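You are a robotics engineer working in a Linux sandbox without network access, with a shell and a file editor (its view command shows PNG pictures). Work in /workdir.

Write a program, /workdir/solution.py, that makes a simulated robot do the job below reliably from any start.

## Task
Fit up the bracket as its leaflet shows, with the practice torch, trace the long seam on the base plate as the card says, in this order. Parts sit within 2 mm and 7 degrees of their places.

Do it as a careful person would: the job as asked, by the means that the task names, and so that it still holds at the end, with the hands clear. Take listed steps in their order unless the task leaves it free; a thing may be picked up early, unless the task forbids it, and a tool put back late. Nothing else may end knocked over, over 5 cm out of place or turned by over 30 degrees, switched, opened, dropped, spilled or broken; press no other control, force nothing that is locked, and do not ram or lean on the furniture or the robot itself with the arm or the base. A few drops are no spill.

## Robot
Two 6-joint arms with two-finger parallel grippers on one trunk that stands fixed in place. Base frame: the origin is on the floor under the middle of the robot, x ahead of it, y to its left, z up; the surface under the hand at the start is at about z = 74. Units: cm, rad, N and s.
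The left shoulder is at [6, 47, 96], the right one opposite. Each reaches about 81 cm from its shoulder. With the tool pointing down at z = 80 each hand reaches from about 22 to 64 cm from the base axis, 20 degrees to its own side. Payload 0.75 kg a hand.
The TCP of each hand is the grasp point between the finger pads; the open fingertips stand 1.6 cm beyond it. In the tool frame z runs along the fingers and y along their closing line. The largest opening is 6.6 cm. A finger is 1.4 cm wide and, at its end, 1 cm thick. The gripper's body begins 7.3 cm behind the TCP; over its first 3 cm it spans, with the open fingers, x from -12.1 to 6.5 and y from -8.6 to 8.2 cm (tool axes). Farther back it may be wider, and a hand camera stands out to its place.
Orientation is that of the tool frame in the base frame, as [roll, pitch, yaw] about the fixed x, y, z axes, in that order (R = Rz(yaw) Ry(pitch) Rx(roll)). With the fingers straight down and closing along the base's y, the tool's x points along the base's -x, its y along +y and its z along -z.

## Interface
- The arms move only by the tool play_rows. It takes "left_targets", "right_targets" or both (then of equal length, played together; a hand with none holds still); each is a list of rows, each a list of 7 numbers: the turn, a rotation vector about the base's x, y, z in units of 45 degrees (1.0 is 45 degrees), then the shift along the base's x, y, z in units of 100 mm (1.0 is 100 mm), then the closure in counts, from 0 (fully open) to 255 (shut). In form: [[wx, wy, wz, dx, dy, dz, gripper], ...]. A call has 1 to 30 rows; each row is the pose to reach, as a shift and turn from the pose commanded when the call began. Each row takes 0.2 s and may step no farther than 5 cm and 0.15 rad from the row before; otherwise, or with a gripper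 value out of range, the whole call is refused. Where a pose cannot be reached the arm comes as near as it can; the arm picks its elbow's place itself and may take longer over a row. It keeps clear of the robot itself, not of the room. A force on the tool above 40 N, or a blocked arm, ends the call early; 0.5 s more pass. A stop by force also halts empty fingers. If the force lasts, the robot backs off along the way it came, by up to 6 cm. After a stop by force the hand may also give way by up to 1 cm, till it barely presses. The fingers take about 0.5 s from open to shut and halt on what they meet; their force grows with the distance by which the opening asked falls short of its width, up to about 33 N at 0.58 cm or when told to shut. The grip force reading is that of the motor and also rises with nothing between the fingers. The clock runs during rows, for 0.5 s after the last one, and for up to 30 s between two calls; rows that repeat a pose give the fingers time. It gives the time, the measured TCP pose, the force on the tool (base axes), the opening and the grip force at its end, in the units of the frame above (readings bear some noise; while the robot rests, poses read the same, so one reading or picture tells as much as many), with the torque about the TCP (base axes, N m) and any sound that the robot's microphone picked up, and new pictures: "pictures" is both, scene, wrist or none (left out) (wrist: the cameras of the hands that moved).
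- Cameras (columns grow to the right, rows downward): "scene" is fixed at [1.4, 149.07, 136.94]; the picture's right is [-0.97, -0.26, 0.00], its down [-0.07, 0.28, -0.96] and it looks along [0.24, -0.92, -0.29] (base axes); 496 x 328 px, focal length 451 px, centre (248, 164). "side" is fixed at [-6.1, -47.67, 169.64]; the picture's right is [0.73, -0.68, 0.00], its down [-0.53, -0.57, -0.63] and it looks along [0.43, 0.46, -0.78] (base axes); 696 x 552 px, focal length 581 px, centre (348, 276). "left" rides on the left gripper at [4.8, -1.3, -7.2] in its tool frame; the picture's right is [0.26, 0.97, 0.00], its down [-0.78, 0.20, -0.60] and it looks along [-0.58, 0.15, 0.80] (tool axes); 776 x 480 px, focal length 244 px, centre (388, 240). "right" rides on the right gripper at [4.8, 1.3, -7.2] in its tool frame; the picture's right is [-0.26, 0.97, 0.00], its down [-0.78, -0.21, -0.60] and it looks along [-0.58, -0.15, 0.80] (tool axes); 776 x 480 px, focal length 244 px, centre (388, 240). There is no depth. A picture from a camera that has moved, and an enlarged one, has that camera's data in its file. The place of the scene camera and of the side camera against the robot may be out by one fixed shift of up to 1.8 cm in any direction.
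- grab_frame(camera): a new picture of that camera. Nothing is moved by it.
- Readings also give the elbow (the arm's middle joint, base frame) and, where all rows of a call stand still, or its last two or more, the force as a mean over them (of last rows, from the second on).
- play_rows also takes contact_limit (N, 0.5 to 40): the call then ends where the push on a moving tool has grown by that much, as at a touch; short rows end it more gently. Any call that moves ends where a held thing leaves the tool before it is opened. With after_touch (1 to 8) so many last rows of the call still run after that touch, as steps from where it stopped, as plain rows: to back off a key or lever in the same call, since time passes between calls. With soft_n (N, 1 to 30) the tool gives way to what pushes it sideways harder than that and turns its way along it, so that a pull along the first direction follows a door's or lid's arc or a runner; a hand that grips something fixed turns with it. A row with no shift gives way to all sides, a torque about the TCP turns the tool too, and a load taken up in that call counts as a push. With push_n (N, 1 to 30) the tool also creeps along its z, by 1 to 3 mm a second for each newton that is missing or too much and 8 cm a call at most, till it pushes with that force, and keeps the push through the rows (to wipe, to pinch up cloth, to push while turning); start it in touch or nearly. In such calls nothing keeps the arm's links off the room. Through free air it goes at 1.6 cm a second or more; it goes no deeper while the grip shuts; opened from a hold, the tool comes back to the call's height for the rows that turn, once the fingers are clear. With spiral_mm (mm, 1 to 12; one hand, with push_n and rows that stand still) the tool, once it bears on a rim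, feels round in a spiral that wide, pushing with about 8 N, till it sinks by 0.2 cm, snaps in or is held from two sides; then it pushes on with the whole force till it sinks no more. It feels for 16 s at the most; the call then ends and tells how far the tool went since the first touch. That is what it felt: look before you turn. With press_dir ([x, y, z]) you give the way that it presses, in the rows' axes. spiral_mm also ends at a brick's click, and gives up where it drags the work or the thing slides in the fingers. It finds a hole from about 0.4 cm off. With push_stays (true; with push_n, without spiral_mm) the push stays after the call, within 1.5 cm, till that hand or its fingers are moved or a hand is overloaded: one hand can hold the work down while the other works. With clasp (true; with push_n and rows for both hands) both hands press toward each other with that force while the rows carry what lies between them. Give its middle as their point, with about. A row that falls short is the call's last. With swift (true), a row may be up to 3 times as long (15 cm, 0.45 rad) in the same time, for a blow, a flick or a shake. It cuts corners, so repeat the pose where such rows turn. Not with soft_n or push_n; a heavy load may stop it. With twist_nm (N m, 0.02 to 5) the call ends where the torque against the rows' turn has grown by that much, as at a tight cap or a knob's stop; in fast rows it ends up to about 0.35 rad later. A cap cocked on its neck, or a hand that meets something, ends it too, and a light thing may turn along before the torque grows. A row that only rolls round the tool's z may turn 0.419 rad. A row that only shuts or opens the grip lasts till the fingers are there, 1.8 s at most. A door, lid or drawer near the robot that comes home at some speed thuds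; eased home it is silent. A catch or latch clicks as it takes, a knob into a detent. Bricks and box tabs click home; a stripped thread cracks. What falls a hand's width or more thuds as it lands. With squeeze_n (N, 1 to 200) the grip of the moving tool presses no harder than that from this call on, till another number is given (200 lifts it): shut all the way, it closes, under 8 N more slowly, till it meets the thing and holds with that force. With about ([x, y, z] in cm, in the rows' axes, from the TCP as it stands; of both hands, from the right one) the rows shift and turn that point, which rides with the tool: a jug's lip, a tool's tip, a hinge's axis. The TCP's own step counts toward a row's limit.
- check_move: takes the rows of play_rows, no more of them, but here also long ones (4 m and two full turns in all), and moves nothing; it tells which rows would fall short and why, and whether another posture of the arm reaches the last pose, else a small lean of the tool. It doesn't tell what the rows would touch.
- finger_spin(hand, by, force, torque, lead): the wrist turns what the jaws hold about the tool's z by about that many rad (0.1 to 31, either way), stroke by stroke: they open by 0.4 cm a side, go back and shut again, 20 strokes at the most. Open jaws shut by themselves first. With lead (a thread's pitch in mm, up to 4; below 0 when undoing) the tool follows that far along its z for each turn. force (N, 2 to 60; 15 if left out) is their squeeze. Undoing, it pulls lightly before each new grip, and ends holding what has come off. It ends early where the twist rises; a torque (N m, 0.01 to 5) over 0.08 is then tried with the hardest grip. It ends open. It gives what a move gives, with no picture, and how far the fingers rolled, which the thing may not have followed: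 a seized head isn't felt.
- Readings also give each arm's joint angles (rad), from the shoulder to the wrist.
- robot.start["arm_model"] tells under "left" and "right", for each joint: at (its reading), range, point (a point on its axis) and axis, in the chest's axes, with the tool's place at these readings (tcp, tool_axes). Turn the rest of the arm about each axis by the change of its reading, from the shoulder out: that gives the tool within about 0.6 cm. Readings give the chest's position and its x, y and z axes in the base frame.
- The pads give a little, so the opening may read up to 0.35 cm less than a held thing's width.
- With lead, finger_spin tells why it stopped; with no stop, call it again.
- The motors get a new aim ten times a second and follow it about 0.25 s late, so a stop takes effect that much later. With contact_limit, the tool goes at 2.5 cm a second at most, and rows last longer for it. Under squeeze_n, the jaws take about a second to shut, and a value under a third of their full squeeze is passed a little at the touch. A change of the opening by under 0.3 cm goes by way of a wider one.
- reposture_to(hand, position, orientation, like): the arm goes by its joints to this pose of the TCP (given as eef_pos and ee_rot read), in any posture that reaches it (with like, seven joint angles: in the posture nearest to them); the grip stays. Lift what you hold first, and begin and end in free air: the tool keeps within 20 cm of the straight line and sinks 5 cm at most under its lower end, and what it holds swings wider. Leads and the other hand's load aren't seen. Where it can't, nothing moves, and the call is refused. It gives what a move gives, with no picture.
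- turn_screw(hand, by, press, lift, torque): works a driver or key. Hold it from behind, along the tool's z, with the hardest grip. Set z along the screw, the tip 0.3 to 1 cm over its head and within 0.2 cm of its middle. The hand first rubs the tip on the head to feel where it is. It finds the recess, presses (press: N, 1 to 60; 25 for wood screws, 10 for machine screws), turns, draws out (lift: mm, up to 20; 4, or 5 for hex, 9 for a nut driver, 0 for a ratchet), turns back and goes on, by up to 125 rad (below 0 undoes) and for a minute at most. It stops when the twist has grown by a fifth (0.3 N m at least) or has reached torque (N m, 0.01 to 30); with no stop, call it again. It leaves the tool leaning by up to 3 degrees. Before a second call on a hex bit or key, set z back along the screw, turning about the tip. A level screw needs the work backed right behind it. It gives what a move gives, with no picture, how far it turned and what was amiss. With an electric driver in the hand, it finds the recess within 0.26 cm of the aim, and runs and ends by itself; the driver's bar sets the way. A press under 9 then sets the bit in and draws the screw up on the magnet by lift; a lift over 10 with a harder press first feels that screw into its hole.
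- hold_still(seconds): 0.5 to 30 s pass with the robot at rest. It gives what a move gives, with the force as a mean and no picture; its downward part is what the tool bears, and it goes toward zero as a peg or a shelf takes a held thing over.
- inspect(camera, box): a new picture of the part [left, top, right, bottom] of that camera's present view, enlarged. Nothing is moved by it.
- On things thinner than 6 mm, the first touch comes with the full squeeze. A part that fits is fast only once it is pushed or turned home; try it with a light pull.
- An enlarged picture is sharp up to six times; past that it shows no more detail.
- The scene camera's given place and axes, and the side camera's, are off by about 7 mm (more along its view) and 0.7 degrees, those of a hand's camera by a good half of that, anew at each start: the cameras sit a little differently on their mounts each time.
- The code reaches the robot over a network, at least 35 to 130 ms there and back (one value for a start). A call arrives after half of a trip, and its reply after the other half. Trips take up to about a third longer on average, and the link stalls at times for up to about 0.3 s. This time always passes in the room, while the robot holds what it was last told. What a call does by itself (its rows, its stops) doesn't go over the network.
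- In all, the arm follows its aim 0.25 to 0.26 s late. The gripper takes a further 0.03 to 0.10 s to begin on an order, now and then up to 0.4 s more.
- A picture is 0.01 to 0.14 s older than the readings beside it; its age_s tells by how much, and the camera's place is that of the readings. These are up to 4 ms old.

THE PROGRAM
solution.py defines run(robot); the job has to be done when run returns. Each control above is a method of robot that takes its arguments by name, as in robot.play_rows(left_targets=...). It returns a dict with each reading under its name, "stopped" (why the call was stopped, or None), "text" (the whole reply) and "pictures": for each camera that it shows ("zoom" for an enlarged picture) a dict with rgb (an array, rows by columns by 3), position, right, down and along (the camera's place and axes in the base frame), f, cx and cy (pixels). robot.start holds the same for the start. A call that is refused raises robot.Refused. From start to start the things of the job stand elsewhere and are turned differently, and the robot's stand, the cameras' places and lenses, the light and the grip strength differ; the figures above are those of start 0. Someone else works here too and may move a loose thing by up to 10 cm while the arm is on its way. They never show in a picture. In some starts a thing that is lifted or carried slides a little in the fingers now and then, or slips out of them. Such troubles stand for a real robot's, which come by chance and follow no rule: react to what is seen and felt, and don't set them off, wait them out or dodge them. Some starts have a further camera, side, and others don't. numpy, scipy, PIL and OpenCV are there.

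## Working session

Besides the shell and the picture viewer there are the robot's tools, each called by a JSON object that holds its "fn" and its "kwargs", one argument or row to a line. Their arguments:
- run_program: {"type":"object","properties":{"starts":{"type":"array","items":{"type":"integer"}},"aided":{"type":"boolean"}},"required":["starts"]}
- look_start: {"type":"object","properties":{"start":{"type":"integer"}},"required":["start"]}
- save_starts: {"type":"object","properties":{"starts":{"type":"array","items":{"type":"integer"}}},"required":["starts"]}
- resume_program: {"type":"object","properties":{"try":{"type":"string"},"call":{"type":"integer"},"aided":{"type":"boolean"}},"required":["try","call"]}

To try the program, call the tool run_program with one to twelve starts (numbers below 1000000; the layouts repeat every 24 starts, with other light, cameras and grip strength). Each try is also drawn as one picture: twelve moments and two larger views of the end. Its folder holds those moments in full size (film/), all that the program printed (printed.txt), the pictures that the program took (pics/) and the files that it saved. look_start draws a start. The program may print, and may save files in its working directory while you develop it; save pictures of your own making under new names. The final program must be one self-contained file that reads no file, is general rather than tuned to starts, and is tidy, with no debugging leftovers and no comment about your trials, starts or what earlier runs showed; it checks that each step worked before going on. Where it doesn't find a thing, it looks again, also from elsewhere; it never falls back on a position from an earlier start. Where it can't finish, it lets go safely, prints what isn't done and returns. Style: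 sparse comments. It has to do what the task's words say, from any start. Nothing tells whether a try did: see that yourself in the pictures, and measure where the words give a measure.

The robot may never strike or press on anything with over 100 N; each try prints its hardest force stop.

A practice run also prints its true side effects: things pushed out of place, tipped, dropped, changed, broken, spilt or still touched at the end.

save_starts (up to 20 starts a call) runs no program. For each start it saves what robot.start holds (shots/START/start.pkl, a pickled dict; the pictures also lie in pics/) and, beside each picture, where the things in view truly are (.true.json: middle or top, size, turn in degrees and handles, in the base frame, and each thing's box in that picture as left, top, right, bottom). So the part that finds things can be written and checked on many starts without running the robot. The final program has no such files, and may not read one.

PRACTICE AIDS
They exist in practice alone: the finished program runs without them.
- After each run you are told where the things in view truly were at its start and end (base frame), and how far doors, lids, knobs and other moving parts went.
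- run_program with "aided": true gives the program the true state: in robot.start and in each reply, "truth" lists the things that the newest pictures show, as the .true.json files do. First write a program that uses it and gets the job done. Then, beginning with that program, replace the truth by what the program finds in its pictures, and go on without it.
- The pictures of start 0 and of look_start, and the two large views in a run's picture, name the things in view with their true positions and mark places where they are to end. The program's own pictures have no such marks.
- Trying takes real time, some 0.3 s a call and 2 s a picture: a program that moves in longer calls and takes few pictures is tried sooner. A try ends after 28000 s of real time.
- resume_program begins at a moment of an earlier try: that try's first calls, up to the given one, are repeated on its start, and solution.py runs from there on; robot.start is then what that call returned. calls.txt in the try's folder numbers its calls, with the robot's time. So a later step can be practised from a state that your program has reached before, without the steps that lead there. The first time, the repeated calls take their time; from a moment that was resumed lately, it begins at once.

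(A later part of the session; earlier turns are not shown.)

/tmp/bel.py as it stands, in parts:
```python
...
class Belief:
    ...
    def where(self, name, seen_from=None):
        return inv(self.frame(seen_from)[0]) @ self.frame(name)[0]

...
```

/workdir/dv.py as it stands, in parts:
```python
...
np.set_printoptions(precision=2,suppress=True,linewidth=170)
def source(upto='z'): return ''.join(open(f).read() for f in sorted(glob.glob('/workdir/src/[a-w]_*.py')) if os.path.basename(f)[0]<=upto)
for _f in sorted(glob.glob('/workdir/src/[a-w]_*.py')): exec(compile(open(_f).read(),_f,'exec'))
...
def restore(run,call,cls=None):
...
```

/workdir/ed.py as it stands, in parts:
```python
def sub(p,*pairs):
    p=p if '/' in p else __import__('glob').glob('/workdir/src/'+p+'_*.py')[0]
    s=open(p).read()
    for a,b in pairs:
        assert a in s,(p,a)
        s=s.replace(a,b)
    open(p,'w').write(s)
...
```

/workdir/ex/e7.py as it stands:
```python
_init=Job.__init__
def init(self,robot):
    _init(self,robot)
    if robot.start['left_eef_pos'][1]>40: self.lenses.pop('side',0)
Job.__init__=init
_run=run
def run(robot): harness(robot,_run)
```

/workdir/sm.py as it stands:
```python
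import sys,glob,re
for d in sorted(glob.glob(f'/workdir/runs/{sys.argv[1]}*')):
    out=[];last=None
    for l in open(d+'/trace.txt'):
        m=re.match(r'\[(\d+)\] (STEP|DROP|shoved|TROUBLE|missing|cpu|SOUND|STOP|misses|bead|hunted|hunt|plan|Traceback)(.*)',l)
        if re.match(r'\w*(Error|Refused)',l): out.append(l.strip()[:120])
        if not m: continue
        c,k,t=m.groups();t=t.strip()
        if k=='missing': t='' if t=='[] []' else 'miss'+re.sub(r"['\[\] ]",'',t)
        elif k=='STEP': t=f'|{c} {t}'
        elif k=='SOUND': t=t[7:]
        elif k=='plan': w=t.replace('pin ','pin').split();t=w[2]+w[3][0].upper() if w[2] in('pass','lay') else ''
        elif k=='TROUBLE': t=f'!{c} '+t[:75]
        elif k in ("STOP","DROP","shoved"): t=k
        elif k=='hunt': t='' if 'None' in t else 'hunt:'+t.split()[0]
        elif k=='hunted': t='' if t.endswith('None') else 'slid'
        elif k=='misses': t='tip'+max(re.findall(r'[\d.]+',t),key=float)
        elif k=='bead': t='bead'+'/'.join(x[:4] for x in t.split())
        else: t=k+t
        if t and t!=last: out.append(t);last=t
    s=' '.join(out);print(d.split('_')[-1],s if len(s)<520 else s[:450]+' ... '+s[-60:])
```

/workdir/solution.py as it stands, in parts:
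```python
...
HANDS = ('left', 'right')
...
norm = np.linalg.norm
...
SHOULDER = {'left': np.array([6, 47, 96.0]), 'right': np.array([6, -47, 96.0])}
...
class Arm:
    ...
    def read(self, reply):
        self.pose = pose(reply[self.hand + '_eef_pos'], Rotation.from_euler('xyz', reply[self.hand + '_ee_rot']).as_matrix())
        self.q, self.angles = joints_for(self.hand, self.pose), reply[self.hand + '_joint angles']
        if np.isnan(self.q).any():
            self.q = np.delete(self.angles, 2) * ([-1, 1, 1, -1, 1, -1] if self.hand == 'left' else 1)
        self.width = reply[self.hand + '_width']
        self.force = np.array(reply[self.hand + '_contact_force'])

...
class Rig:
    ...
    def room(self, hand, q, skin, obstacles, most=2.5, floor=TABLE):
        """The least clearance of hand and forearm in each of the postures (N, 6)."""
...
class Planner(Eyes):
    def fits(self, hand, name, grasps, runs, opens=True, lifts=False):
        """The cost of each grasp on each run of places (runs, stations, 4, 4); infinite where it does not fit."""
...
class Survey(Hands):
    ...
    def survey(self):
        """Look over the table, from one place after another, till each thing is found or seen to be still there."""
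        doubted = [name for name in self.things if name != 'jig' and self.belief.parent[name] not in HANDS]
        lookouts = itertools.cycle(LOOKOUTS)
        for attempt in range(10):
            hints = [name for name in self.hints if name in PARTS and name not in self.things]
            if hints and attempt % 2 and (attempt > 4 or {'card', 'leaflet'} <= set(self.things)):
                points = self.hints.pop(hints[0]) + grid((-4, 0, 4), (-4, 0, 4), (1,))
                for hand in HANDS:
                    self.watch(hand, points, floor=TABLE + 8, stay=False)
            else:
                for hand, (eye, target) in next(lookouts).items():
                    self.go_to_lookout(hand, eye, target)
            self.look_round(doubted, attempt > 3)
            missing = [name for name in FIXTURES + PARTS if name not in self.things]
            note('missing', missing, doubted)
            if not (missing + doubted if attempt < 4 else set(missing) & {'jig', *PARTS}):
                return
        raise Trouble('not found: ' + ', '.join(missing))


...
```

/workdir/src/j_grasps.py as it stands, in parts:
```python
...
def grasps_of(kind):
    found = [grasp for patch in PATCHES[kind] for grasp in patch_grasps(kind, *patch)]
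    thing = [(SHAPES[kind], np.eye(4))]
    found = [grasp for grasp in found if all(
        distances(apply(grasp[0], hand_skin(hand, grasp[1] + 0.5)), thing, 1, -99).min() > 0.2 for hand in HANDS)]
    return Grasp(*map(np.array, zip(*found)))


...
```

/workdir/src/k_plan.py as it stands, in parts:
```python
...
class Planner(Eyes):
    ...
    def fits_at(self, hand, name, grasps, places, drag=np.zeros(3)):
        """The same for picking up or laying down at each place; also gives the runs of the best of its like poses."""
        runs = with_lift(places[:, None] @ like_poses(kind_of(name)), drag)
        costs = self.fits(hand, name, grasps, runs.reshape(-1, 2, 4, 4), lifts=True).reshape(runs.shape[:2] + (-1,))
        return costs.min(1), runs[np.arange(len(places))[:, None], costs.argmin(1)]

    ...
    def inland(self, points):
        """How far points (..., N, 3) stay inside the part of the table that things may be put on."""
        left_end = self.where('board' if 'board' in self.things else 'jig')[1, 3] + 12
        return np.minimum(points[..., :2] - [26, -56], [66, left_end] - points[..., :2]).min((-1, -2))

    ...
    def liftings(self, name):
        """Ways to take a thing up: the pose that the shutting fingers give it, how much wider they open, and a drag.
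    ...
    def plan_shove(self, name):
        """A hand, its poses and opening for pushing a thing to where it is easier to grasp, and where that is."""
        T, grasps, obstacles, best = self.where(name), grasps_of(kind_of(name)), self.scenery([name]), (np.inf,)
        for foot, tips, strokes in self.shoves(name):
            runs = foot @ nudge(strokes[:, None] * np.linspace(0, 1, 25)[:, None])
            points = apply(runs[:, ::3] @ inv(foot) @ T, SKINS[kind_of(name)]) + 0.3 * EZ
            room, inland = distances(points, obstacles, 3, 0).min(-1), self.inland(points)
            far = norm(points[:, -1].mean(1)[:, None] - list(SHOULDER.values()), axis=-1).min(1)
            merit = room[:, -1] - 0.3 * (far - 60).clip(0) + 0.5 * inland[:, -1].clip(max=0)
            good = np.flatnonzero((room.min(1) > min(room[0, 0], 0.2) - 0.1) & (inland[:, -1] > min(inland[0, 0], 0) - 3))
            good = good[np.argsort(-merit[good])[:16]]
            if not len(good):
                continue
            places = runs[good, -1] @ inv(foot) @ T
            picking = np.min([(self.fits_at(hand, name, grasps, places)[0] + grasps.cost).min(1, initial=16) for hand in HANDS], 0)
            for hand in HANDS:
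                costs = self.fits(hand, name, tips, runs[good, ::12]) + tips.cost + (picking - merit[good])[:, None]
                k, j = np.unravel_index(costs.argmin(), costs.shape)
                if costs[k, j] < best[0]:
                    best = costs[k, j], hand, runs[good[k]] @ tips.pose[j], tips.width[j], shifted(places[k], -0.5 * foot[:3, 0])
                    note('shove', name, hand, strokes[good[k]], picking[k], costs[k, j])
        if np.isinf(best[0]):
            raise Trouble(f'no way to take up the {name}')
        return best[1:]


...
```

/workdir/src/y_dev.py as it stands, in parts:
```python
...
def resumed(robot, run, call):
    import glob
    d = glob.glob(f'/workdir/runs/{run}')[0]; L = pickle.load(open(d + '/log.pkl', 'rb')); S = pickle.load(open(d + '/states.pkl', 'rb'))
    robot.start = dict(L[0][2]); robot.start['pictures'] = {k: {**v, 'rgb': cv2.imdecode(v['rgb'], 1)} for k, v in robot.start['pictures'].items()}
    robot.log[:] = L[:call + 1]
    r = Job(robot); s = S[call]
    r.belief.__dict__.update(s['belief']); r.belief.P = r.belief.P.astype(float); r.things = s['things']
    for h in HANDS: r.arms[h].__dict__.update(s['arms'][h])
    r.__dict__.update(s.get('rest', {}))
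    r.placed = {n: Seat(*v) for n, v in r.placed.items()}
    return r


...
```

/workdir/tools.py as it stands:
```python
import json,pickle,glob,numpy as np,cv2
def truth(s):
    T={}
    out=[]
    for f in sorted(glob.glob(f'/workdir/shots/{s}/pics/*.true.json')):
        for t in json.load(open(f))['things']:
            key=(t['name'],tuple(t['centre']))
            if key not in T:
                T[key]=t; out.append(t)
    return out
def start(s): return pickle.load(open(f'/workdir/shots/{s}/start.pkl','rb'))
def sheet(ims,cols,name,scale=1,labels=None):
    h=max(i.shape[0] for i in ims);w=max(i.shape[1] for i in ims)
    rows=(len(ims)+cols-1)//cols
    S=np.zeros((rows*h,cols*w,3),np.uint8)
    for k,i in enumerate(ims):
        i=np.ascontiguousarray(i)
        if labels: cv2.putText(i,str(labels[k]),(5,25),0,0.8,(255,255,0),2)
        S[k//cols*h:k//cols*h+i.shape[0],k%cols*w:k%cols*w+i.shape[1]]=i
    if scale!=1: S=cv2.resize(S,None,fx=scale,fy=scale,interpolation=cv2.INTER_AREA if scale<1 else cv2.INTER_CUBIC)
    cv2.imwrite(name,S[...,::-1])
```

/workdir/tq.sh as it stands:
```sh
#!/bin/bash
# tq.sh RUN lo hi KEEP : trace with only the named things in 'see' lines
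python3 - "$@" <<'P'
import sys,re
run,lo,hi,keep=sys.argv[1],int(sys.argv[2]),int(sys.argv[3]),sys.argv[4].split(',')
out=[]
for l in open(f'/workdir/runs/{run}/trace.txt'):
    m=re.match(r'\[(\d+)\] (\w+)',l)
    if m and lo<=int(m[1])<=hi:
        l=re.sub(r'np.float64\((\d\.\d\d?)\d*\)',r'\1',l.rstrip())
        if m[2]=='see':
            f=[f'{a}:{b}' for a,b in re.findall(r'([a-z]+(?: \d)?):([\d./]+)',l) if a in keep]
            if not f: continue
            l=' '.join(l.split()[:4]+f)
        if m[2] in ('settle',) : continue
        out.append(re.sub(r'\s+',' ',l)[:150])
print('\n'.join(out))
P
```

```bash
cd /workdir && cat ed.py && cat > /tmp/e1.py <<'E'
import sys; sys.path.insert(0,'/workdir')
from ed import *
sub('k',("""            far = norm(points[:, -1].mean(1)[:, None] - list(SHOULDER.values()), axis=-1).min(1)
            merit = room[:, -1] - 0.3 * (far - 60).clip(0) + 0.5 * inland[:, -1].clip(max=0)
""","""            far = norm(points.mean(2)[:, :, None] - list(SHOULDER.values()), axis=-1).min(-1)
            merit = room - 0.5 * (far - 60).clip(0) + 0.5 * inland.clip(max=0)
            merit = merit[:, -1] - merit[:, 0]
"""),
("""            for hand in HANDS:
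                costs = self.fits(hand, name, tips, runs[good, ::12])""","""            picking[(picking == 16) & (merit[good] < 0.5)] = np.inf
            for hand in HANDS:
                costs = self.fits(hand, name, tips, runs[good, ::12])"""))
E
python3 /tmp/e1.py
cat > mk.py <<'E'
import sys,glob,re
src=''.join(open(f).read() for f in sorted(glob.glob('/workdir/src/[a-w]_*.py')))
if len(sys.argv)>1: src+=open('/workdir/src/y_dev.py').read()+''.join('\n'+open(f).read() for f in sys.argv[1:])
else: src=re.sub(r'(?m)^ *note\(.*\n','',src)
compile(src,'solution.py','exec');open('/workdir/solution.py','w').write(src);print(src.count('\n'),'lines')
E
python3 mk.py ex/e7.py
```

```text
def sub(p,*pairs):
    p=p if '/' in p else __import__('glob').glob('/workdir/src/'+p+'_*.py')[0]
    s=open(p).read()
    for a,b in pairs:
        assert a in s,(p,a)
        s=s.replace(a,b)
    open(p,'w').write(s)
def between_marks(p,a,b,new):
    p=p if '/' in p else __import__('glob').glob('/workdir/src/'+p+'_*.py')[0]
    s=open(p).read();i=s.index(a);j=s.index(b,i) if b else len(s)
    open(p,'w').write(s[:i]+new+s[j:])
2531 lines
```

{"fn": "run_program", "kwargs": {
  "starts": [17,18,19,20,21,23],
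  "aided": true
}}

```text
start 17: the program ran to its end; ended at 982 s after 466 calls; force stops 0; side effects: none; picture: runs/031_start17/film.png
truly, at the start (base frame, cm): base plate middle [29.1, 15.5, 76.7], turned -90.0 degrees; web plate middle [50.6, 15.5, 77.9], turned -90.0 degrees; small gusset middle [40.1, 18.7, 77.5], turned 0.0 degrees; end plate middle [40.6, 12.3, 78.2], turned 0.0 degrees; red lock pin middle [51.9, 1.6, 75.3], turned 163.0 degrees; red lock pin middle [36.9, 29.4, 76.2], turned -9.0 degrees; practice torch middle [44.0, -27.4, 75.5], turned -113.0 degrees; cream parts board middle [38.6, 15.5, 75.7], turned -90.0 degrees; leaflet middle [65.3, 6.6, 87.3], turned -93.0 degrees
truly, at the end (base frame, cm): base plate middle [46.6, -14.0, 77.1], turned -90.0 degrees; web plate middle [48.2, -13.7, 80.1], turned -90.0 degrees; small gusset middle [46.0, -8.2, 79.7], turned 0.0 degrees; end plate middle [46.6, -21.2, 80.4], turned 0.0 degrees; red lock pin middle [46.6, -23.7, 77.6], turned -71.0 degrees; red lock pin middle [46.6, -4.3, 77.6], turned -103.0 degrees; practice torch middle [38.9, -23.2, 75.5], turned -171.0 degrees; cream parts board middle [38.4, 15.6, 75.7], turned -91.0 degrees; teal mailer left inner wall middle [33.6, -63.4, 74.1], turned to -0.0 degrees (shut 90.0, open 0.0); torch run card middle [67.8, -40.5, 87.3], turned -85.0 degrees
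truly, parts that move: teal mailer left inner wall turns from 90 (shut) to 0 (open) degrees: -0 at the start, -0 to -0 on the way, -0 at the end; teal mailer left back ear turns from 90 (shut) to 0 (open) degrees: 0 at the start, 0 to 0 on the way, 0 at the end; teal mailer left outer wall turns from 90 (shut) to 0 (open) degrees: -0 at the start, -0 to -0 on the way, -0 at the end; teal mailer left lid wing turns from 90 (shut) to 0 (open) degrees: 0 at the start, 0 to 0 on the way, 0 at the end; teal mailer left wall top turns from 90 (shut) to 0 (open) degrees: -0 at the start, -0 to -0 on the way, -0 at the end; teal mailer left front ear turns from 90 (shut) to 0 (open) degrees: -0 at the start, -0 to -0 on the way, -0 at the end

start 18: the program ran to its end; ended at 831 s after 469 calls; force stops 0; side effects: none; picture: runs/031_start18/film.png
truly, at the start (base frame, cm): base plate middle [45.6, 35.0, 76.7], turned -94.0 degrees; web plate middle [67.0, 33.5, 77.9], turned -94.0 degrees; small gusset middle [56.8, 37.4, 77.5], turned -4.0 degrees; end plate middle [56.9, 31.0, 78.2], turned -4.0 degrees; red lock pin middle [63.5, 30.7, 77.4], turned -93.0 degrees; red lock pin middle [42.8, 17.3, 76.2], turned -46.0 degrees; practice torch middle [37.8, -5.5, 75.5], turned -34.0 degrees
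truly, at the end (base frame, cm): base plate middle [56.7, 6.1, 77.1], turned -90.0 degrees; web plate middle [58.3, 6.5, 80.1], turned -90.0 degrees; small gusset middle [56.1, 11.8, 79.7], turned 1.0 degrees; end plate middle [56.7, -1.0, 80.4], turned 0.0 degrees; red lock pin middle [56.6, 15.7, 77.7], turned -155.0 degrees; red lock pin middle [56.6, -3.7, 77.6], turned 3.0 degrees; practice torch middle [37.9, -5.6, 75.5], turned -34.0 degrees; teal mailer left inner wall middle [43.6, -43.4, 74.1], turned to -0.0 degrees (shut 90.0, open 0.0); teal mailer left front ear middle [35.7, -50.8, 74.1], turned to -0.0 degrees (shut 90.0, open 0.0); teal mailer left wall top middle [43.6, -46.5, 74.1], turned to -0.0 degrees (shut 90.0, open 0.0); teal mailer left outer wall middle [43.6, -49.7, 74.1], turned to -0.0 degrees (shut 90.0, open 0.0); cream parts board middle [55.1, 34.3, 75.7], turned -94.0 degrees; teal mailer left back ear middle [51.5, -50.8, 74.1], turned to 0.0 degrees (shut 90.0, open 0.0); teal mailer front wall middle [35.6, -62.0, 74.1], turned to 0.0 degrees (shut 90.0, open 0.0); teal mailer middle [43.6, -62.0, 74.1], turned -90.0 degrees
truly, parts that move: teal mailer left inner wall turns from 90 (shut) to 0 (open) degrees: -0 at the start, -0 to -0 on the way, -0 at the end; teal mailer left wall top turns from 90 (shut) to 0 (open) degrees: -0 at the start, -0 to -0 on the way, -0 at the end; teal mailer left outer wall turns from 90 (shut) to 0 (open) degrees: -0 at the start, -0 to -0 on the way, -0 at the end; teal mailer left back ear turns from 90 (shut) to 0 (open) degrees: 0 at the start, 0 to 0 on the way, 0 at the end; teal mailer left front ear turns from 90 (shut) to 0 (open) degrees: -0 at the start, -0 to -0 on the way, -0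 at the end; teal mailer left lid wing turns from 90 (shut) to 0 (open) degrees: 0 at the start, 0 to 0 on the way, 0 at the end; teal mailer front wall turns from 90 (shut) to 0 (open) degrees: 0 at the start, 0 to 0 on the way, 0 at the end

start 19: the program ran to its end; ended at 554 s after 257 calls; force stops 0; side effects: none; picture: runs/031_start19/film.png
truly, at the start (base frame, cm): base plate middle [39.4, -16.7, 74.9], turned -176.0 degrees; web plate middle [60.0, 15.0, 77.9], turned -84.0 degrees; small gusset middle [49.3, 17.1, 77.5], turned 6.0 degrees; end plate middle [50.4, 10.8, 78.2], turned 6.0 degrees; red lock pin middle [65.7, 14.9, 74.9], turned -83.0 degrees; red lock pin middle [30.9, -23.9, 76.2], turned 176.0 degrees; practice torch middle [32.3, -49.7, 75.5], turned 143.0 degrees; torch run card middle [74.8, -41.7, 87.3], turned -84.0 degrees; teal mailer left inner wall middle [38.6, -63.4, 74.1], turned to -0.0 degrees (shut 90.0, open 0.0); teal mailer left wall top middle [38.6, -66.5, 74.1], turned to -0.0 degrees (shut 90.0, open 0.0)
truly, at the end (base frame, cm): base plate middle [51.6, -14.0, 77.1], turned -90.0 degrees; web plate middle [60.0, 15.0, 77.9], turned -84.0 degrees; small gusset middle [49.3, 17.1, 77.5], turned 6.0 degrees; end plate middle [50.4, 10.8, 78.2], turned 6.0 degrees; red lock pin middle [65.7, 14.9, 74.9], turned -83.0 degrees; red lock pin middle [51.6, -23.7, 77.6], turned 175.0 degrees; practice torch middle [32.3, -49.7, 75.5], turned 143.0 degrees; teal mailer left inner wall middle [38.6, -63.4, 74.1], turned to -0.0 degrees (shut 90.0, open 0.0)
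truly, parts that move: teal mailer left inner wall turns from 90 (shut) to 0 (open) degrees: -0 at the start, -0 to -0 on the way, -0 at the end; teal mailer left wall top turns from 90 (shut) to 0 (open) degrees: -0 at the start, -0 to -0 on the way, -0 at the end; teal mailer left front ear turns from 90 (shut) to 0 (open) degrees: -0 at the start, -0 to -0 on the way, -0 at the end; teal mailer left outer wall turns from 90 (shut) to 0 (open) degrees: -0 at the start, -0 to -0 on the way, -0 at the end; teal mailer left back ear turns from 90 (shut) to 0 (open) degrees: 0 at the start, 0 to 0 on the way, 0 at the end; teal mailer front wall turns from 90 (shut) to 0 (open) degrees: 0 at the start, 0 to 0 on the way, 0 at the end; teal mailer left lid wing turns from 90 (shut) to 0 (open) degrees: 0 at the start, 0 to 0 on the way, 0 at the end; teal mailer back wall turns from 90 (shut) to 0 (open) degrees: -0 at the start, -0 to -0 on the way, -0 at the end
Stopped: no way to take up the pin 1
Not done: pin 1, web, gusset, end, seam

start 20: the program ran to its end; ended at 631 s after 294 calls; force stops 0; side effects: none; picture: runs/031_start20/film.png
truly, at the start (base frame, cm): base plate middle [37.1, 6.5, 76.7], turned -96.0 degrees; web plate middle [58.5, 4.3, 77.9], turned -96.0 degrees; small gusset middle [48.5, 8.6, 77.5], turned -6.0 degrees; end plate middle [48.2, 2.1, 78.2], turned -6.0 degrees; red lock pin middle [60.5, -5.7, 76.1], turned 84.0 degrees; red lock pin middle [66.5, 5.0, 76.2], turned 161.0 degrees; practice torch middle [52.3, -31.7, 78.0], turned 109.0 degrees; cream parts board middle [46.6, 5.5, 75.7], turned -96.0 degrees
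truly, at the end (base frame, cm): base plate middle [56.7, -23.9, 77.1], turned -90.0 degrees; web plate middle [58.5, 4.3, 77.9], turned -96.0 degrees; small gusset middle [48.5, 8.6, 77.5], turned -6.0 degrees; end plate middle [48.2, 2.1, 78.2], turned -6.0 degrees; red lock pin middle [62.2, -5.1, 75.2], turned 68.0 degrees; red lock pin middle [66.5, 5.0, 76.2], turned 161.0 degrees; practice torch middle [38.2, -22.2, 75.5], turned 30.0 degrees
truly, parts that move: teal mailer left inner wall turns from 90 (shut) to 0 (open) degrees: -0 at the start, -0 to -0 on the way, -0 at the end; teal mailer left wall top turns from 90 (shut) to 0 (open) degrees: -0 at the start, -0 to -0 on the way, -0 at the end; teal mailer left back ear turns from 90 (shut) to 0 (open) degrees: 0 at the start, 0 to 0 on the way, 0 at the end; teal mailer left outer wall turns from 90 (shut) to 0 (open) degrees: -0 at the start, -0 to -0 on the way, -0 at the end; teal mailer left lid wing turns from 90 (shut) to 0 (open) degrees: 0 at the start, 0 to 0 on the way, 0 at the end
Stopped: no way to take up the pin 0
Not done: pin 0, pin 1, web, gusset, end, seam

start 21: the program ran to its end; ended at 1523 s after 487 calls; force stops 0; side effects: none; picture: runs/031_start21/film.png
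truly, at the start (base frame, cm): base plate middle [35.6, 8.8, 76.7], turned -88.0 degrees; web plate middle [57.1, 9.6, 77.9], turned -88.0 degrees; small gusset middle [46.5, 12.4, 77.5], turned 2.0 degrees; end plate middle [47.2, 6.1, 78.2], turned 2.0 degrees; red lock pin middle [38.6, -9.7, 76.2], turned 163.0 degrees; red lock pin middle [41.6, 1.9, 77.4], turned 18.0 degrees; practice torch middle [53.4, -18.1, 76.7], turned 63.0 degrees; cream parts board middle [45.1, 9.2, 75.7], turned -88.0 degrees
truly, at the end (base frame, cm): base plate middle [35.6, 8.8, 76.7], turned -88.0 degrees; web plate middle [57.1, 9.6, 77.9], turned -88.0 degrees; small gusset middle [46.5, 12.4, 77.5], turned 2.0 degrees; end plate middle [47.2, 6.1, 78.2], turned 2.0 degrees; red lock pin middle [38.6, -9.7, 76.2], turned 163.0 degrees; red lock pin middle [41.6, 1.9, 77.4], turned 18.0 degrees; practice torch middle [35.4, -23.6, 78.7], turned -54.0 degrees
truly, parts that move: teal mailer left inner wall turns from 90 (shut) to 0 (open) degrees: -0 at the start, -0 to -0 on the way, -0 at the end; teal mailer left outer wall turns from 90 (shut) to 0 (open) degrees: -0 at the start, -0 to -0 on the way, -0 at the end; teal mailer left back ear turns from 90 (shut) to 0 (open) degrees: 0 at the start, 0 to 0 on the way, 0 at the end; teal mailer left wall top turns from 90 (shut) to 0 (open) degrees: -0 at the start, -0 to -0 on the way, -0 at the end; teal mailer left front ear turns from 90 (shut) to 0 (open) degrees: -0 at the start, -0 to -0 on the way, -0 at the end; teal mailer left lid wing turns from 90 (shut) to 0 (open) degrees: 0 at the start, 0 to 0 on the way, 0 at the end
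Stopped: not found: torch
Not done: base, pin 0, pin 1, web, gusset, end, seam

start 23: the program ran to its end; ended at 1149 s after 506 calls; force stops 0; side effects: none; picture: runs/031_start23/film.png
truly, at the start (base frame, cm): base plate middle [32.0, 12.9, 76.7], turned -95.0 degrees; web plate middle [53.5, 11.0, 77.9], turned -95.0 degrees; small gusset middle [43.3, 15.1, 77.5], turned -5.0 degrees; end plate middle [43.2, 8.7, 78.2], turned -5.0 degrees; red lock pin middle [60.1, 4.6, 76.2], turned -180.0 degrees; red lock pin middle [39.5, 26.2, 76.2], turned -38.0 degrees; practice torch middle [38.7, -46.4, 75.5], turned -15.0 degrees; torch run card middle [72.6, -46.6, 87.3], turned -89.0 degrees; teal mailer left inner wall middle [38.6, -68.4, 74.1], turned to -0.0 degrees (shut 90.0, open 0.0); teal mailer left wall top middle [38.6, -71.5, 74.1], turned to -0.0 degrees (shut 90.0, open 0.0)
truly, at the end (base frame, cm): base plate middle [51.6, -19.0, 77.1], turned -90.0 degrees; web plate middle [53.2, -18.5, 80.1], turned -90.0 degrees; small gusset middle [51.1, -13.1, 79.7], turned 0.0 degrees; end plate middle [51.7, -26.0, 80.4], turned 0.0 degrees; red lock pin middle [51.6, -28.7, 77.7], turned 62.0 degrees; red lock pin middle [51.6, -9.3, 77.6], turned 132.0 degrees; practice torch middle [38.7, -46.2, 75.5], turned -16.0 degrees
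truly, parts that move: teal mailer left inner wall turns from 90 (shut) to 0 (open) degrees: -0 at the start, -0 to -0 on the way, -0 at the end; teal mailer left wall top turns from 90 (shut) to 0 (open) degrees: -0 at the start, -0 to -0 on the way, -0 at the end; teal mailer left outer wall turns from 90 (shut) to 0 (open) degrees: -0 at the start, -0 to -0 on the way, -0 at the end; teal mailer left back ear turns from 90 (shut) to 0 (open) degrees: 0 at the start, 0 to 0 on the way, 0 at the end; teal mailer left front ear turns from 90 (shut) to 0 (open) degrees: -0 at the start, -0 to -0 on the way, -0 at the end; teal mailer left lid wing turns from 90 (shut) to 0 (open) degrees: 0 at the start, 0 to 0 on the way, 0 at the end; teal mailer front wall turns from 90 (shut) to 0 (open) degrees: 0 at the start, 0 to 0 on the way, 0 at the end
```

```bash
cd /workdir && python3 sm.py 031 && du -sh runs/031* | head; df -h /workdir | tail -1
```

```text
start17 |48 base passR |110 pin 0 snap |152 pin 1 layR snap |226 web |266 gusset passR |334 end |376 seam tip0.35 bead1.0/1.0 passL hunt:torch slid cpu353
start18 misspin1 |44 base |78 pin 0 snap |118 pin 0 snap |161 web |196 gusset |230 end passR |290 end |342 end |386 seam tip0.42 bead0.95/0.95 cpu143
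start19 misstorch,pin1 misspin1 |85 base !89 Lost('base') |105 base !105 Trouble('no way to take up the base') |117 base hunt:base STOP !150 Lost('base') |168 pin 0 snap |204 pin 1 !204 Trouble('no way to take up the pin 1') |216 pin 1 !216 Trouble('no way to take up the pin 1') |229 pin 1 !229 Trouble('no way to take up the pin 1') |242 pin 1 !242 Trouble('no way to take up the pin 1') |255 pin 1 !255 Trouble('no way to take up the pin 1') cpu241
start20 missrest |54 base STOP !63 Lost('torch') STOP !64 Trouble('the left arm was stopped: stopped in row 1 (right hand): the held  misstorch |104 base passL passR |217 pin 0 !233 Lost('pin 1') |248 pin 0 !248 Trouble('no way to take up the pin 0') |260 pin 0 !260 Trouble('no way to take up the pin 0') |272 pin 0 !272 Trouble('no way to take up the pin 0') |282 pin 0 !282 Trouble('no way to take up the pin 0') |292 pin 0 !292 Trouble('no way to take up the pin 0') cpu313
start21 missrest,torch missrest |63 base STOP !79 Lost('torch') missrest,torch misstorch !165 Trouble('not found: torch') misstorch !245 Trouble('not found: torch') misstorch !331 Trouble('not found: torch') misstorch !406 Trouble('not found: torch') misstorch !484 Trouble('not found: torch') cpu832
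start23 misstorch |50 base passR |107 pin 0 passR snap |170 pin 0 layR snap |252 web passR |312 gusset passR |376 end |422 seam tip0.36 bead0.95/0.95 hunt:torch slid cpu353
144M	runs/031_start17
146M	runs/031_start18
114M	runs/031_start19
108M	runs/031_start20
222M	runs/031_start21
142M	runs/031_start23
/dev/vda        252G  4.4G   77G   6% /
```

```bash
cd /workdir && python3 - <<'E'
import cv2,numpy as np,glob
ims=[cv2.imread(glob.glob(f'shots/{s}/pics/*side.png')[0]) for s in (19,20)]
cv2.imwrite('/tmp/a.png',np.hstack(ims))
E
./tq.sh 031_start20 54 66 torch | head -30; ./tq.sh 031_start20 217 250 "pin 0,pin 1" | head -30; cat dv.py | head -70
```

```text
[54] trial rest [ 42.23 -47.75 74. ] [-0. -0. 1.] [0.68 0.65] True
[54] missing [] []
[54] STEP base
[54] plan torch 1.4 pick right w3.5 c1.2 z[-0.87 0.5 0. ] p[0.8 1.54 0. ] (2.3s)
[55] grip right 5.1 -> 5.09 F[-0.1 -0.5 -2. ]
[56] travel right [ 50. -25.59 80.61] tilt 41 q[ 0.75 0.72 1.55 -0.91 1.1 1.96]
[57] see right x1.0 torch:0.67/0.45
[58] slide right miss [0.07 0.05 0.06] F[-1.9 -2.2 -0.7]
[59] see right x1.0 torch:0.68/0.03
[60] slide right miss [ 0.05 -0.06 -0.12] F[-0.6 -0.4 -0.4]
[62] grip right 0.0 -> 3.59 F[-0.5 -0.6 -0.1]
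[63] STOP stopped in row 9 (right hand): the held thing left the tool; the commanded pose is now the measured one
[63] TROUBLE Lost('torch')
[64] STOP stopped in row 1 (right hand): the held thing left the tool; the commanded pose is now the measured one
[64] TROUBLE Trouble('the left arm was stopped: stopped in row 1 (right hand): the held thing left the tool; the commanded pose is now the measured on
[66] travel left [ 24.02 8.42 114.14] tilt 24 q[-1.29 0.02 1.33 0.3 1.47 -0.57]
[217] see left x1.5 pin 1:0.71/0.02
[217] seated [ 0.01 0. 0. -0.05 0.05 -0.03]
[217] STEP pin 0
[217] plan pin 0 inf finish left w1.8 c1.6 z[1. 0. 0.] p[-0.9 0. 0.65] (1.7s)
[217] plan pin 0 inf finish left w1.8 c1.6 z[1. 0. 0.] p[-0.9 0. 0.65] (1.8s)
[217] plan pin 1 15.3 pick right w4.4 c4.2 z[ 0.5 -0.87 0. ] p[-0.87 1.51 0.2 ] (45.3s)
[217] plan pin 1 15.3 pick right w4.4 c4.2 z[ 0.5 -0.87 0. ] p[-0.87 1.51 0.2 ] (44.1s)
[217] plan pin 1 15.3 pick right w4.4 c4.2 z[ 0.5 -0.87 0. ] p[-0.87 1.51 0.2 ] (47.1s)
[218] grip right 6.3 -> 6.38 F[ 0.8 0.3 -1. ]
[220] travel left [ 33.98 39.99 110.04] tilt 18 q[-0.25 -0.45 1.9 0. 1.35 0. ]
[223] travel right [59.19 -9.47 80.23] tilt 40 q[ 0.49 0.99 0.98 0.65 0.79 -1.13]
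[224] see right x2.3 pin 0:0.91/0.22 pin 1:0.74/0.20
[225] slide right miss [-0.01 -0.09 -0.25] F[ 0.5 -0.9 -0.9]
[226] see right x1.9 pin 0:0.88/0.06 pin 1:0.77/0.03
[227] slide right miss [-0.1 0.06 -0.22] F[-0.2 0. -1.4]
[230] grip right 0.0 -> 0.0 F[ 0. -0.6 -0.3]
[232] grip right 6.3 -> 6.3 F[-5.2 -3. 1.2]
[233] slide right miss [-0.04 -0.01 0.13] F[-0.1 0. 0.5]
[233] TROUBLE Lost('pin 1')
[234] travel left [ 24.19 8.83 114.03] tilt 25 q[-1.28 0.02 1.33 0.29 1.47 -0.55]
[236] travel right [ 24.65 -18.52 113.54] tilt 21 q[ 1.18 -0.18 1.56 -0.36 1.55 0.71]
[244] see left x6.0 pin 0:0.83/0.03
[244] see right x6.0 pin 0:0.79/0.05
[246] search pin 1 [([61.0, -5.0], 0.41), ([62.0, -5.0], 0.4), ([61.0, -5.0], 0.36), ([62.0, -4.0], 0.32), ([61.0, -5.0], 0.31)]
[248] fine [0.54 0.44 0.38 0.38 0.34 0.33]
[248] see left x6.0 pin 1:0.83/0.94
[248] see right x6.0 pin 1:0.74/0.92
[248] trial pin 1 [62.16 -5.14 74.84] [-0.86 -0.29 0.42] [0.83 0.74] True
[248] see left x6.0 pin 1:0.49/0.00
[248] see right x6.0 pin 1:0.50/0.00
import glob,os
from tools import *
np.set_printoptions(precision=2,suppress=True,linewidth=170)
def source(upto='z'): return ''.join(open(f).read() for f in sorted(glob.glob('/workdir/src/[a-w]_*.py')) if os.path.basename(f)[0]<=upto)
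for _f in sorted(glob.glob('/workdir/src/[a-w]_*.py')): exec(compile(open(_f).read(),_f,'exec'))
def draw(picture,items,blockers=[],im=None):
    im=picture.rgb.copy() if im is None else im
    for shape,T,col in items:
        m=edges_in_view(picture,shape,T,[b for b in blockers if b[1] is not T],1500)
        for u in picture.pixels(apply(T,m[:,:3])): cv2.circle(im,tuple(int(round(a*16)) for a in u),10,col,-1,cv2.LINE_AA,4)
    return im
def readT(r,h): return pose(r[h+'_eef_pos'],Rotation.from_euler('xyz',r[h+'_ee_rot']).as_matrix())
def readq(r,h): return joints_for(h,readT(r,h))
class Fake: pass
def restore(run,call,cls=None):
    d=glob.glob(f'/workdir/runs/{run}*'.replace('$*',''))[0];L=pickle.load(open(d+'/log.pkl','rb'));S=pickle.load(open(d+'/states.pkl','rb'))
    f=Fake();f.start=dict(L[0][2]);f.start['pictures']={k:{**v,'rgb':cv2.imdecode(v['rgb'],1)} for k,v in f.start['pictures'].items()}
    r=(cls or globals().get('Job') or Hands)(f);s=S[max(k for k in S if k<=call)]
    r.belief.__dict__.update(s['belief']);r.belief.P=r.belief.P.astype(float);r.things=s['things']
    for h in HANDS: r.arms[h].__dict__.update(s['arms'][h])
    r.__dict__.update(s.get('rest',{}));r.placed={n:Seat(*v) for n,v in r.placed.items()}
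    r.log=L
    return r
def logged_picture(r,call):
    n,kw,rep=r.log[call];v=list(rep['pictures'].values())[0]
    return Picture(kw['camera'],{**v,'rgb':cv2.imdecode(v['rgb'],1)})
```

View /tmp/a.png

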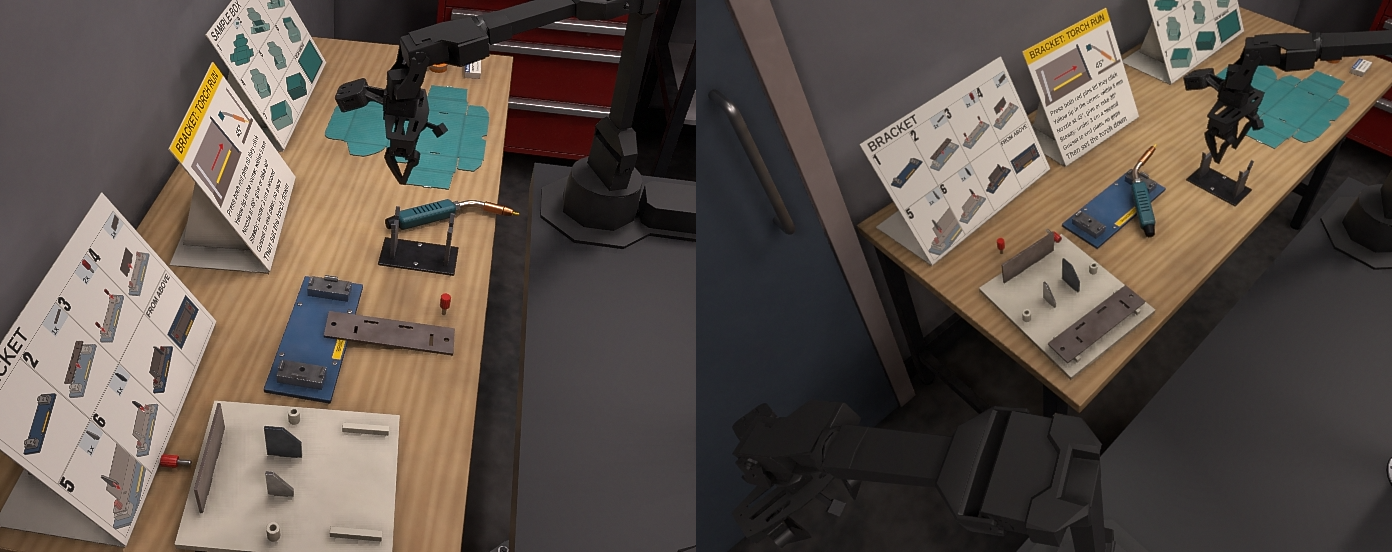

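```bash
cd /workdir && cat > /tmp/t.py <<'E'
import sys,time; sys.path.insert(0,'/workdir')
from dv import *
import dv; dv.note=lambda *a:None
for run,call,name in (('031_start19',204,'pin 1'),('031_start20',217,'pin 0'),('031_start20',217,'pin 1'),('031_start20',260,'pin 1')):
    r=restore(run,call); print(run,name,r.where(name)[:3,3],r.where(name)[:3,2],r.where('leaflet')[:3,3])
    for gone in ([],['web'],['web','gusset'],['web','end'],['web','gusset','end'],['web','gusset','end','leaflet']):
        keep=list(r.things); r.things=[t for t in keep if t not in gone]
        g=grasps_of('pin');out=[]
        for hand in HANDS:
            best=(np.inf,)
            for place,wider,drag in r.liftings(name):
                c=r.fits_at(hand,name,g._replace(opening=g.opening+wider),place[None])[0][0]+g.cost
                if c.min()<best[0]: best=(round(c.min(),1),g.width[c.argmin()],np.isfinite(c).sum())
            out.append(best)
        print('  ',gone,out); r.things=keep
E
python3 /tmp/t.py 2>&1 | sed 's/np.float64//g;s/np.int64//g'; ./tq.sh 031_start21 63 100 torch | head -40
```

```text
031_start19 pin 1 [65.24 14.19 74.87] [0.99 0.11 0.  ] [78.07  7.23 74.09]
   [] [(inf,), (inf,)]
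   ['web'] [((4.3), (1.8), (9)), (inf,)]
   ['web', 'gusset'] [((4.3), (1.8), (9)), (inf,)]
   ['web', 'end'] [((4.3), (1.8), (9)), (inf,)]
   ['web', 'gusset', 'end'] [((4.3), (1.8), (9)), (inf,)]
   ['web', 'gusset', 'end', 'leaflet'] [((4.1), (1.8), (18)), (inf,)]
031_start20 pin 0 [66.33  4.98 75.9 ] [-0.04 -0.01  1.  ] [85.91 -2.16 74.1 ]
   [] [(inf,), (inf,)]
   ['web'] [((3.5), (1.8), (23)), (inf,)]
   ['web', 'gusset'] [((3.5), (1.8), (23)), (inf,)]
   ['web', 'end'] [((3.5), (1.8), (23)), (inf,)]
   ['web', 'gusset', 'end'] [((3.5), (1.8), (23)), (inf,)]
   ['web', 'gusset', 'end', 'leaflet'] [((3.5), (1.8), (23)), (inf,)]
031_start20 pin 1 [60.44 -5.8  75.95] [-0.99  0.1   0.03] [85.91 -2.16 74.1 ]
   [] [(inf,), ((5.2), (4.4), (5))]
   ['web'] [(inf,), ((3.5), (1.8), (19))]
   ['web', 'gusset'] [(inf,), ((3.5), (1.8), (19))]
   ['web', 'end'] [(inf,), ((3.5), (1.8), (19))]
   ['web', 'gusset', 'end'] [(inf,), ((3.5), (1.8), (19))]
   ['web', 'gusset', 'end', 'leaflet'] [(inf,), ((3.5), (1.8), (19))]
031_start20 pin 1 [62.09 -5.11 74.99] [-0.89  0.19  0.41] [85.83 -2.1  74.11]
   [] [(inf,), (inf,)]
   ['web'] [(inf,), ((5.2), (1.8), (7))]
   ['web', 'gusset'] [(inf,), ((5.2), (1.8), (7))]
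   ['web', 'end'] [(inf,), ((5.2), (1.8), (9))]
   ['web', 'gusset', 'end'] [(inf,), ((5.2), (1.8), (9))]
   ['web', 'gusset', 'end', 'leaflet'] [(inf,), ((5.2), (1.8), (9))]
[63] search rest [([54.0, 31.0], 0.16), ([65.0, 33.0], 0.15), ([32.0, -41.0], 0.14), ([65.0, 31.0], 0.14), ([32.0, -44.0], 0.13)]
[63] missing ['rest'] []
[63] STEP base
[63] plan torch 1.3 pick right w3.5 c1.2 z[-0.87 0.5 0. ] p[0.8 1.54 0. ] (2.4s)
[64] grip right 5.1 -> 5.11 F[ 1.1 -0.5 1.1]
[67] travel right [ 48.97 -20.66 81.49] tilt 22 q[0.45 0.55 1.68 0.39 0.66 2.25]
[68] see right x1.0 torch:0.78/0.23
[69] slide right miss [-0.08 -0.02 -0.05] F[-0.2 -0.4 -0.4]
[70] see right x1.0 torch:0.79/0.04
[71] slide right miss [ 0.08 -0.07 -0.04] F[-1.4 -0.7 -0.6]
[74] grip right 0.0 -> 3.58 F[-1.2 0.1 -1. ]
[75] slide right miss [0.32 0.1 0.58] F[ 2.8 0.9 -2.8]
[76] see right x1.0 torch:0.77/0.10
[76] plan torch 0.2 finish right w3.6 cinf z[-0.87 0.49 0. ] p[ 0.67 1.53 -0.01] (1.7s)
[79] STOP stopped in row 10 (right hand): the held thing left the tool; the commanded pose is now the measured one
[79] TROUBLE Lost('torch')
[80] travel left [ 23.33 8.15 113.66] tilt 23 q[-1.33 0.04 1.31 0.35 1.48 -0.54]
[81] grip right 6.6 -> 6.57 F[ 0.3 -0.3 0.2]
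[83] travel right [ 24.08 -18.27 113.76] tilt 21 q[ 1.15 -0.22 1.6 -0.27 1.55 0.66]
[89] search rest [([32.0, -43.0], 0.24), ([23.0, -43.0], 0.16), ([35.0, 31.0], 0.15), ([33.0, -46.0], 0.15), ([32.0, -43.0], 0.14)]
[90] trial rest [ 32.09 -42.59 74. ] [-0. -0. 1.] [0.77] True
[91] trial rest [ 23.21 -42.59 74. ] [-0. -0. 1.] [0.3] True
[91] search torch [([39.0, -20.0], 0.34), ([39.0, -20.0], 0.31), ([39.0, -20.0], 0.24), ([39.0, -20.0], 0.18), ([39.0, -19.0], 0.18)]
[93] fine [0.36 0.35 0.32 0.31 0.29 0.28]
[93] see left x3.6 torch:0.61/0.69
[93] see right x2.6 torch:0.24/0.00
[93] trial torch [ 39.43 -20.46 76.47] [-0.97 0.08 0.24] [0.61 0.24] False
[93] see left x3.6 torch:0.60/0.51
[93] see right x2.6 torch:0.23/0.00
[93] trial torch [ 39.52 -20.51 76.41] [-0.97 0.11 0.21] [0.6 0.23] False
[93] see left x3.6 torch:0.60/0.47
[93] see right x2.6 torch:0.24/0.00
[93] trial torch [ 39.37 -20.41 76.53] [-0.97 0.09 0.23] [0.6 0.24] False
[93] see left x3.6 torch:0.61/1.18
[93] see right x2.6 torch:0.23/0.00
[93] trial torch [ 39.53 -20.59 76.29] [-0.97 0.09 0.23] [0.61 0.23] False
[93] missing ['rest', 'torch'] []
[95] watch left dist 28
[97] watch right dist 19
[99] search rest [([32.0, -43.0], 0.4), ([32.0, -44.0], 0.24), ([33.0, -44.0], 0.17), ([31.0, -45.0], 0.16), ([22.0, -43.0], 0.16)]
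```

```bash
cd /workdir && ls runs/031_start21/o01[0-2]* | tr '\n' ' ' | sed 's/runs.031_start21.//g'; cat ov.py; python3 ov.py 031_start21 92 104 0.6; grep -E "trial torch|search torch|fine" runs/031_start21/trace.txt | sed -n 12,40p | cut -c1-130
```

```text
o0101_left.jpg o0101_right.jpg o0102_right.jpg o0103_right.jpg o0109_left.jpg o0109_right.jpg o0110_left.jpg o0111_left.jpg o0112_left.jpg o0118_left.jpg o0118_right.jpg o0119_right.jpg o0121_left.jpg o0121_right.jpg o0127_left.jpg o0127_right.jpg import sys,glob
from tools import *
d=glob.glob(f'/workdir/runs/{sys.argv[1]}*')[0];lo,hi=int(sys.argv[2]),int(sys.argv[3])
fs=[f for f in sorted(glob.glob(d+'/o*.jpg')) if lo<=int(f.split('/')[-1][1:5])<=hi and (len(sys.argv)<6 or sys.argv[5] in f)]
ims=[cv2.imread(f)[...,::-1] for f in fs][:20]
cols=min(len(ims),2 if len(ims)<=4 else 3 if len(ims)<=9 else 4)
sheet(ims,cols,'/tmp/a.png',float(sys.argv[4]) if len(sys.argv)>4 else min(1,1800/776/cols));print(len(fs))
8
[47] trial torch [ 49.08 -20.72  77.32] [ 0.99 -0.14 -0.  ] [0.66 0.65] True
[91] search torch [([39.0, -20.0], 0.34), ([39.0, -20.0], 0.31), ([39.0, -20.0], 0.24), ([39.0, -20.0], 0.18), ([39.0, -19.0], 0.1
[93] fine [0.36 0.35 0.32 0.31 0.29 0.28]
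[93] trial torch [ 39.43 -20.46  76.47] [-0.97  0.08  0.24] [0.61 0.24] False
[93] trial torch [ 39.52 -20.51  76.41] [-0.97  0.11  0.21] [0.6  0.23] False
[93] trial torch [ 39.37 -20.41  76.53] [-0.97  0.09  0.23] [0.6  0.24] False
[93] trial torch [ 39.53 -20.59  76.29] [-0.97  0.09  0.23] [0.61 0.23] False
[101] search torch [([39.0, -21.0], 0.31), ([39.0, -22.0], 0.27), ([38.0, -20.0], 0.24), ([37.0, -18.0], 0.22), ([36.0, -18.0], 0.
[102] fine [0.44 0.43 0.43 0.42 0.41 0.39]
[102] trial torch [ 39.43 -20.95  77.1 ] [ 0.98 -0.02  0.2 ] [0.58] False
[102] trial torch [ 39.41 -20.96  77.06] [ 0.99 -0.03  0.17] [0.57] False
[102] trial torch [ 39.54 -21.07  77.16] [ 1.   -0.02  0.05] [0.51] False
[102] trial torch [ 39.66 -20.91  77.12] [1.   0.   0.08] [0.51] False
[103] fine [0.44 0.4  0.36 0.27 0.27 0.26]
[103] trial torch [ 39.33 -20.88  76.94] [ 0.98 -0.05  0.18] [0.58] True
[103] trial torch [ 39.33 -20.87  76.94] [ 0.98 -0.05  0.18] [0.58] True
[103] trial torch [ 39.42 -20.96  77.08] [ 0.99 -0.03  0.16] [0.57] False
[109] search torch [([39.0, -21.0], 0.27), ([38.0, -20.0], 0.25), ([40.0, -23.0], 0.25), ([38.0, -20.0], 0.24), ([40.0, -20.0], 0.
[110] fine [0.52 0.52 0.48 0.47 0.46 0.45]
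[110] trial torch [ 39.74 -20.27  76.62] [-1.    0.05  0.06] [0.63] False
[110] trial torch [ 39.41 -19.5   77.27] [-1.    0.02  0.1 ] [0.62] False
[110] trial torch [ 39.7  -20.01  76.82] [-1.    0.05  0.06] [0.63] False
[110] trial torch [ 39.42 -20.21  76.77] [-1.    0.02  0.07] [0.61] False
[111] fine [0.52 0.52 0.51 0.48 0.47 0.46]
[111] trial torch [ 39.22 -19.41  77.39] [-0.99 -0.    0.1 ] [0.61] False
[111] trial torch [ 39.37 -19.99  76.93] [-1.    0.01  0.09] [0.6] False
[111] trial torch [ 39.58 -19.89  76.93] [-1.    0.04  0.08] [0.62] False
[111] trial torch [ 39.31 -18.62  77.91] [-0.99  0.    0.15] [0.58] False
[112] fine [0.47 0.45 0.34 0.33 0.33 0.32]
```

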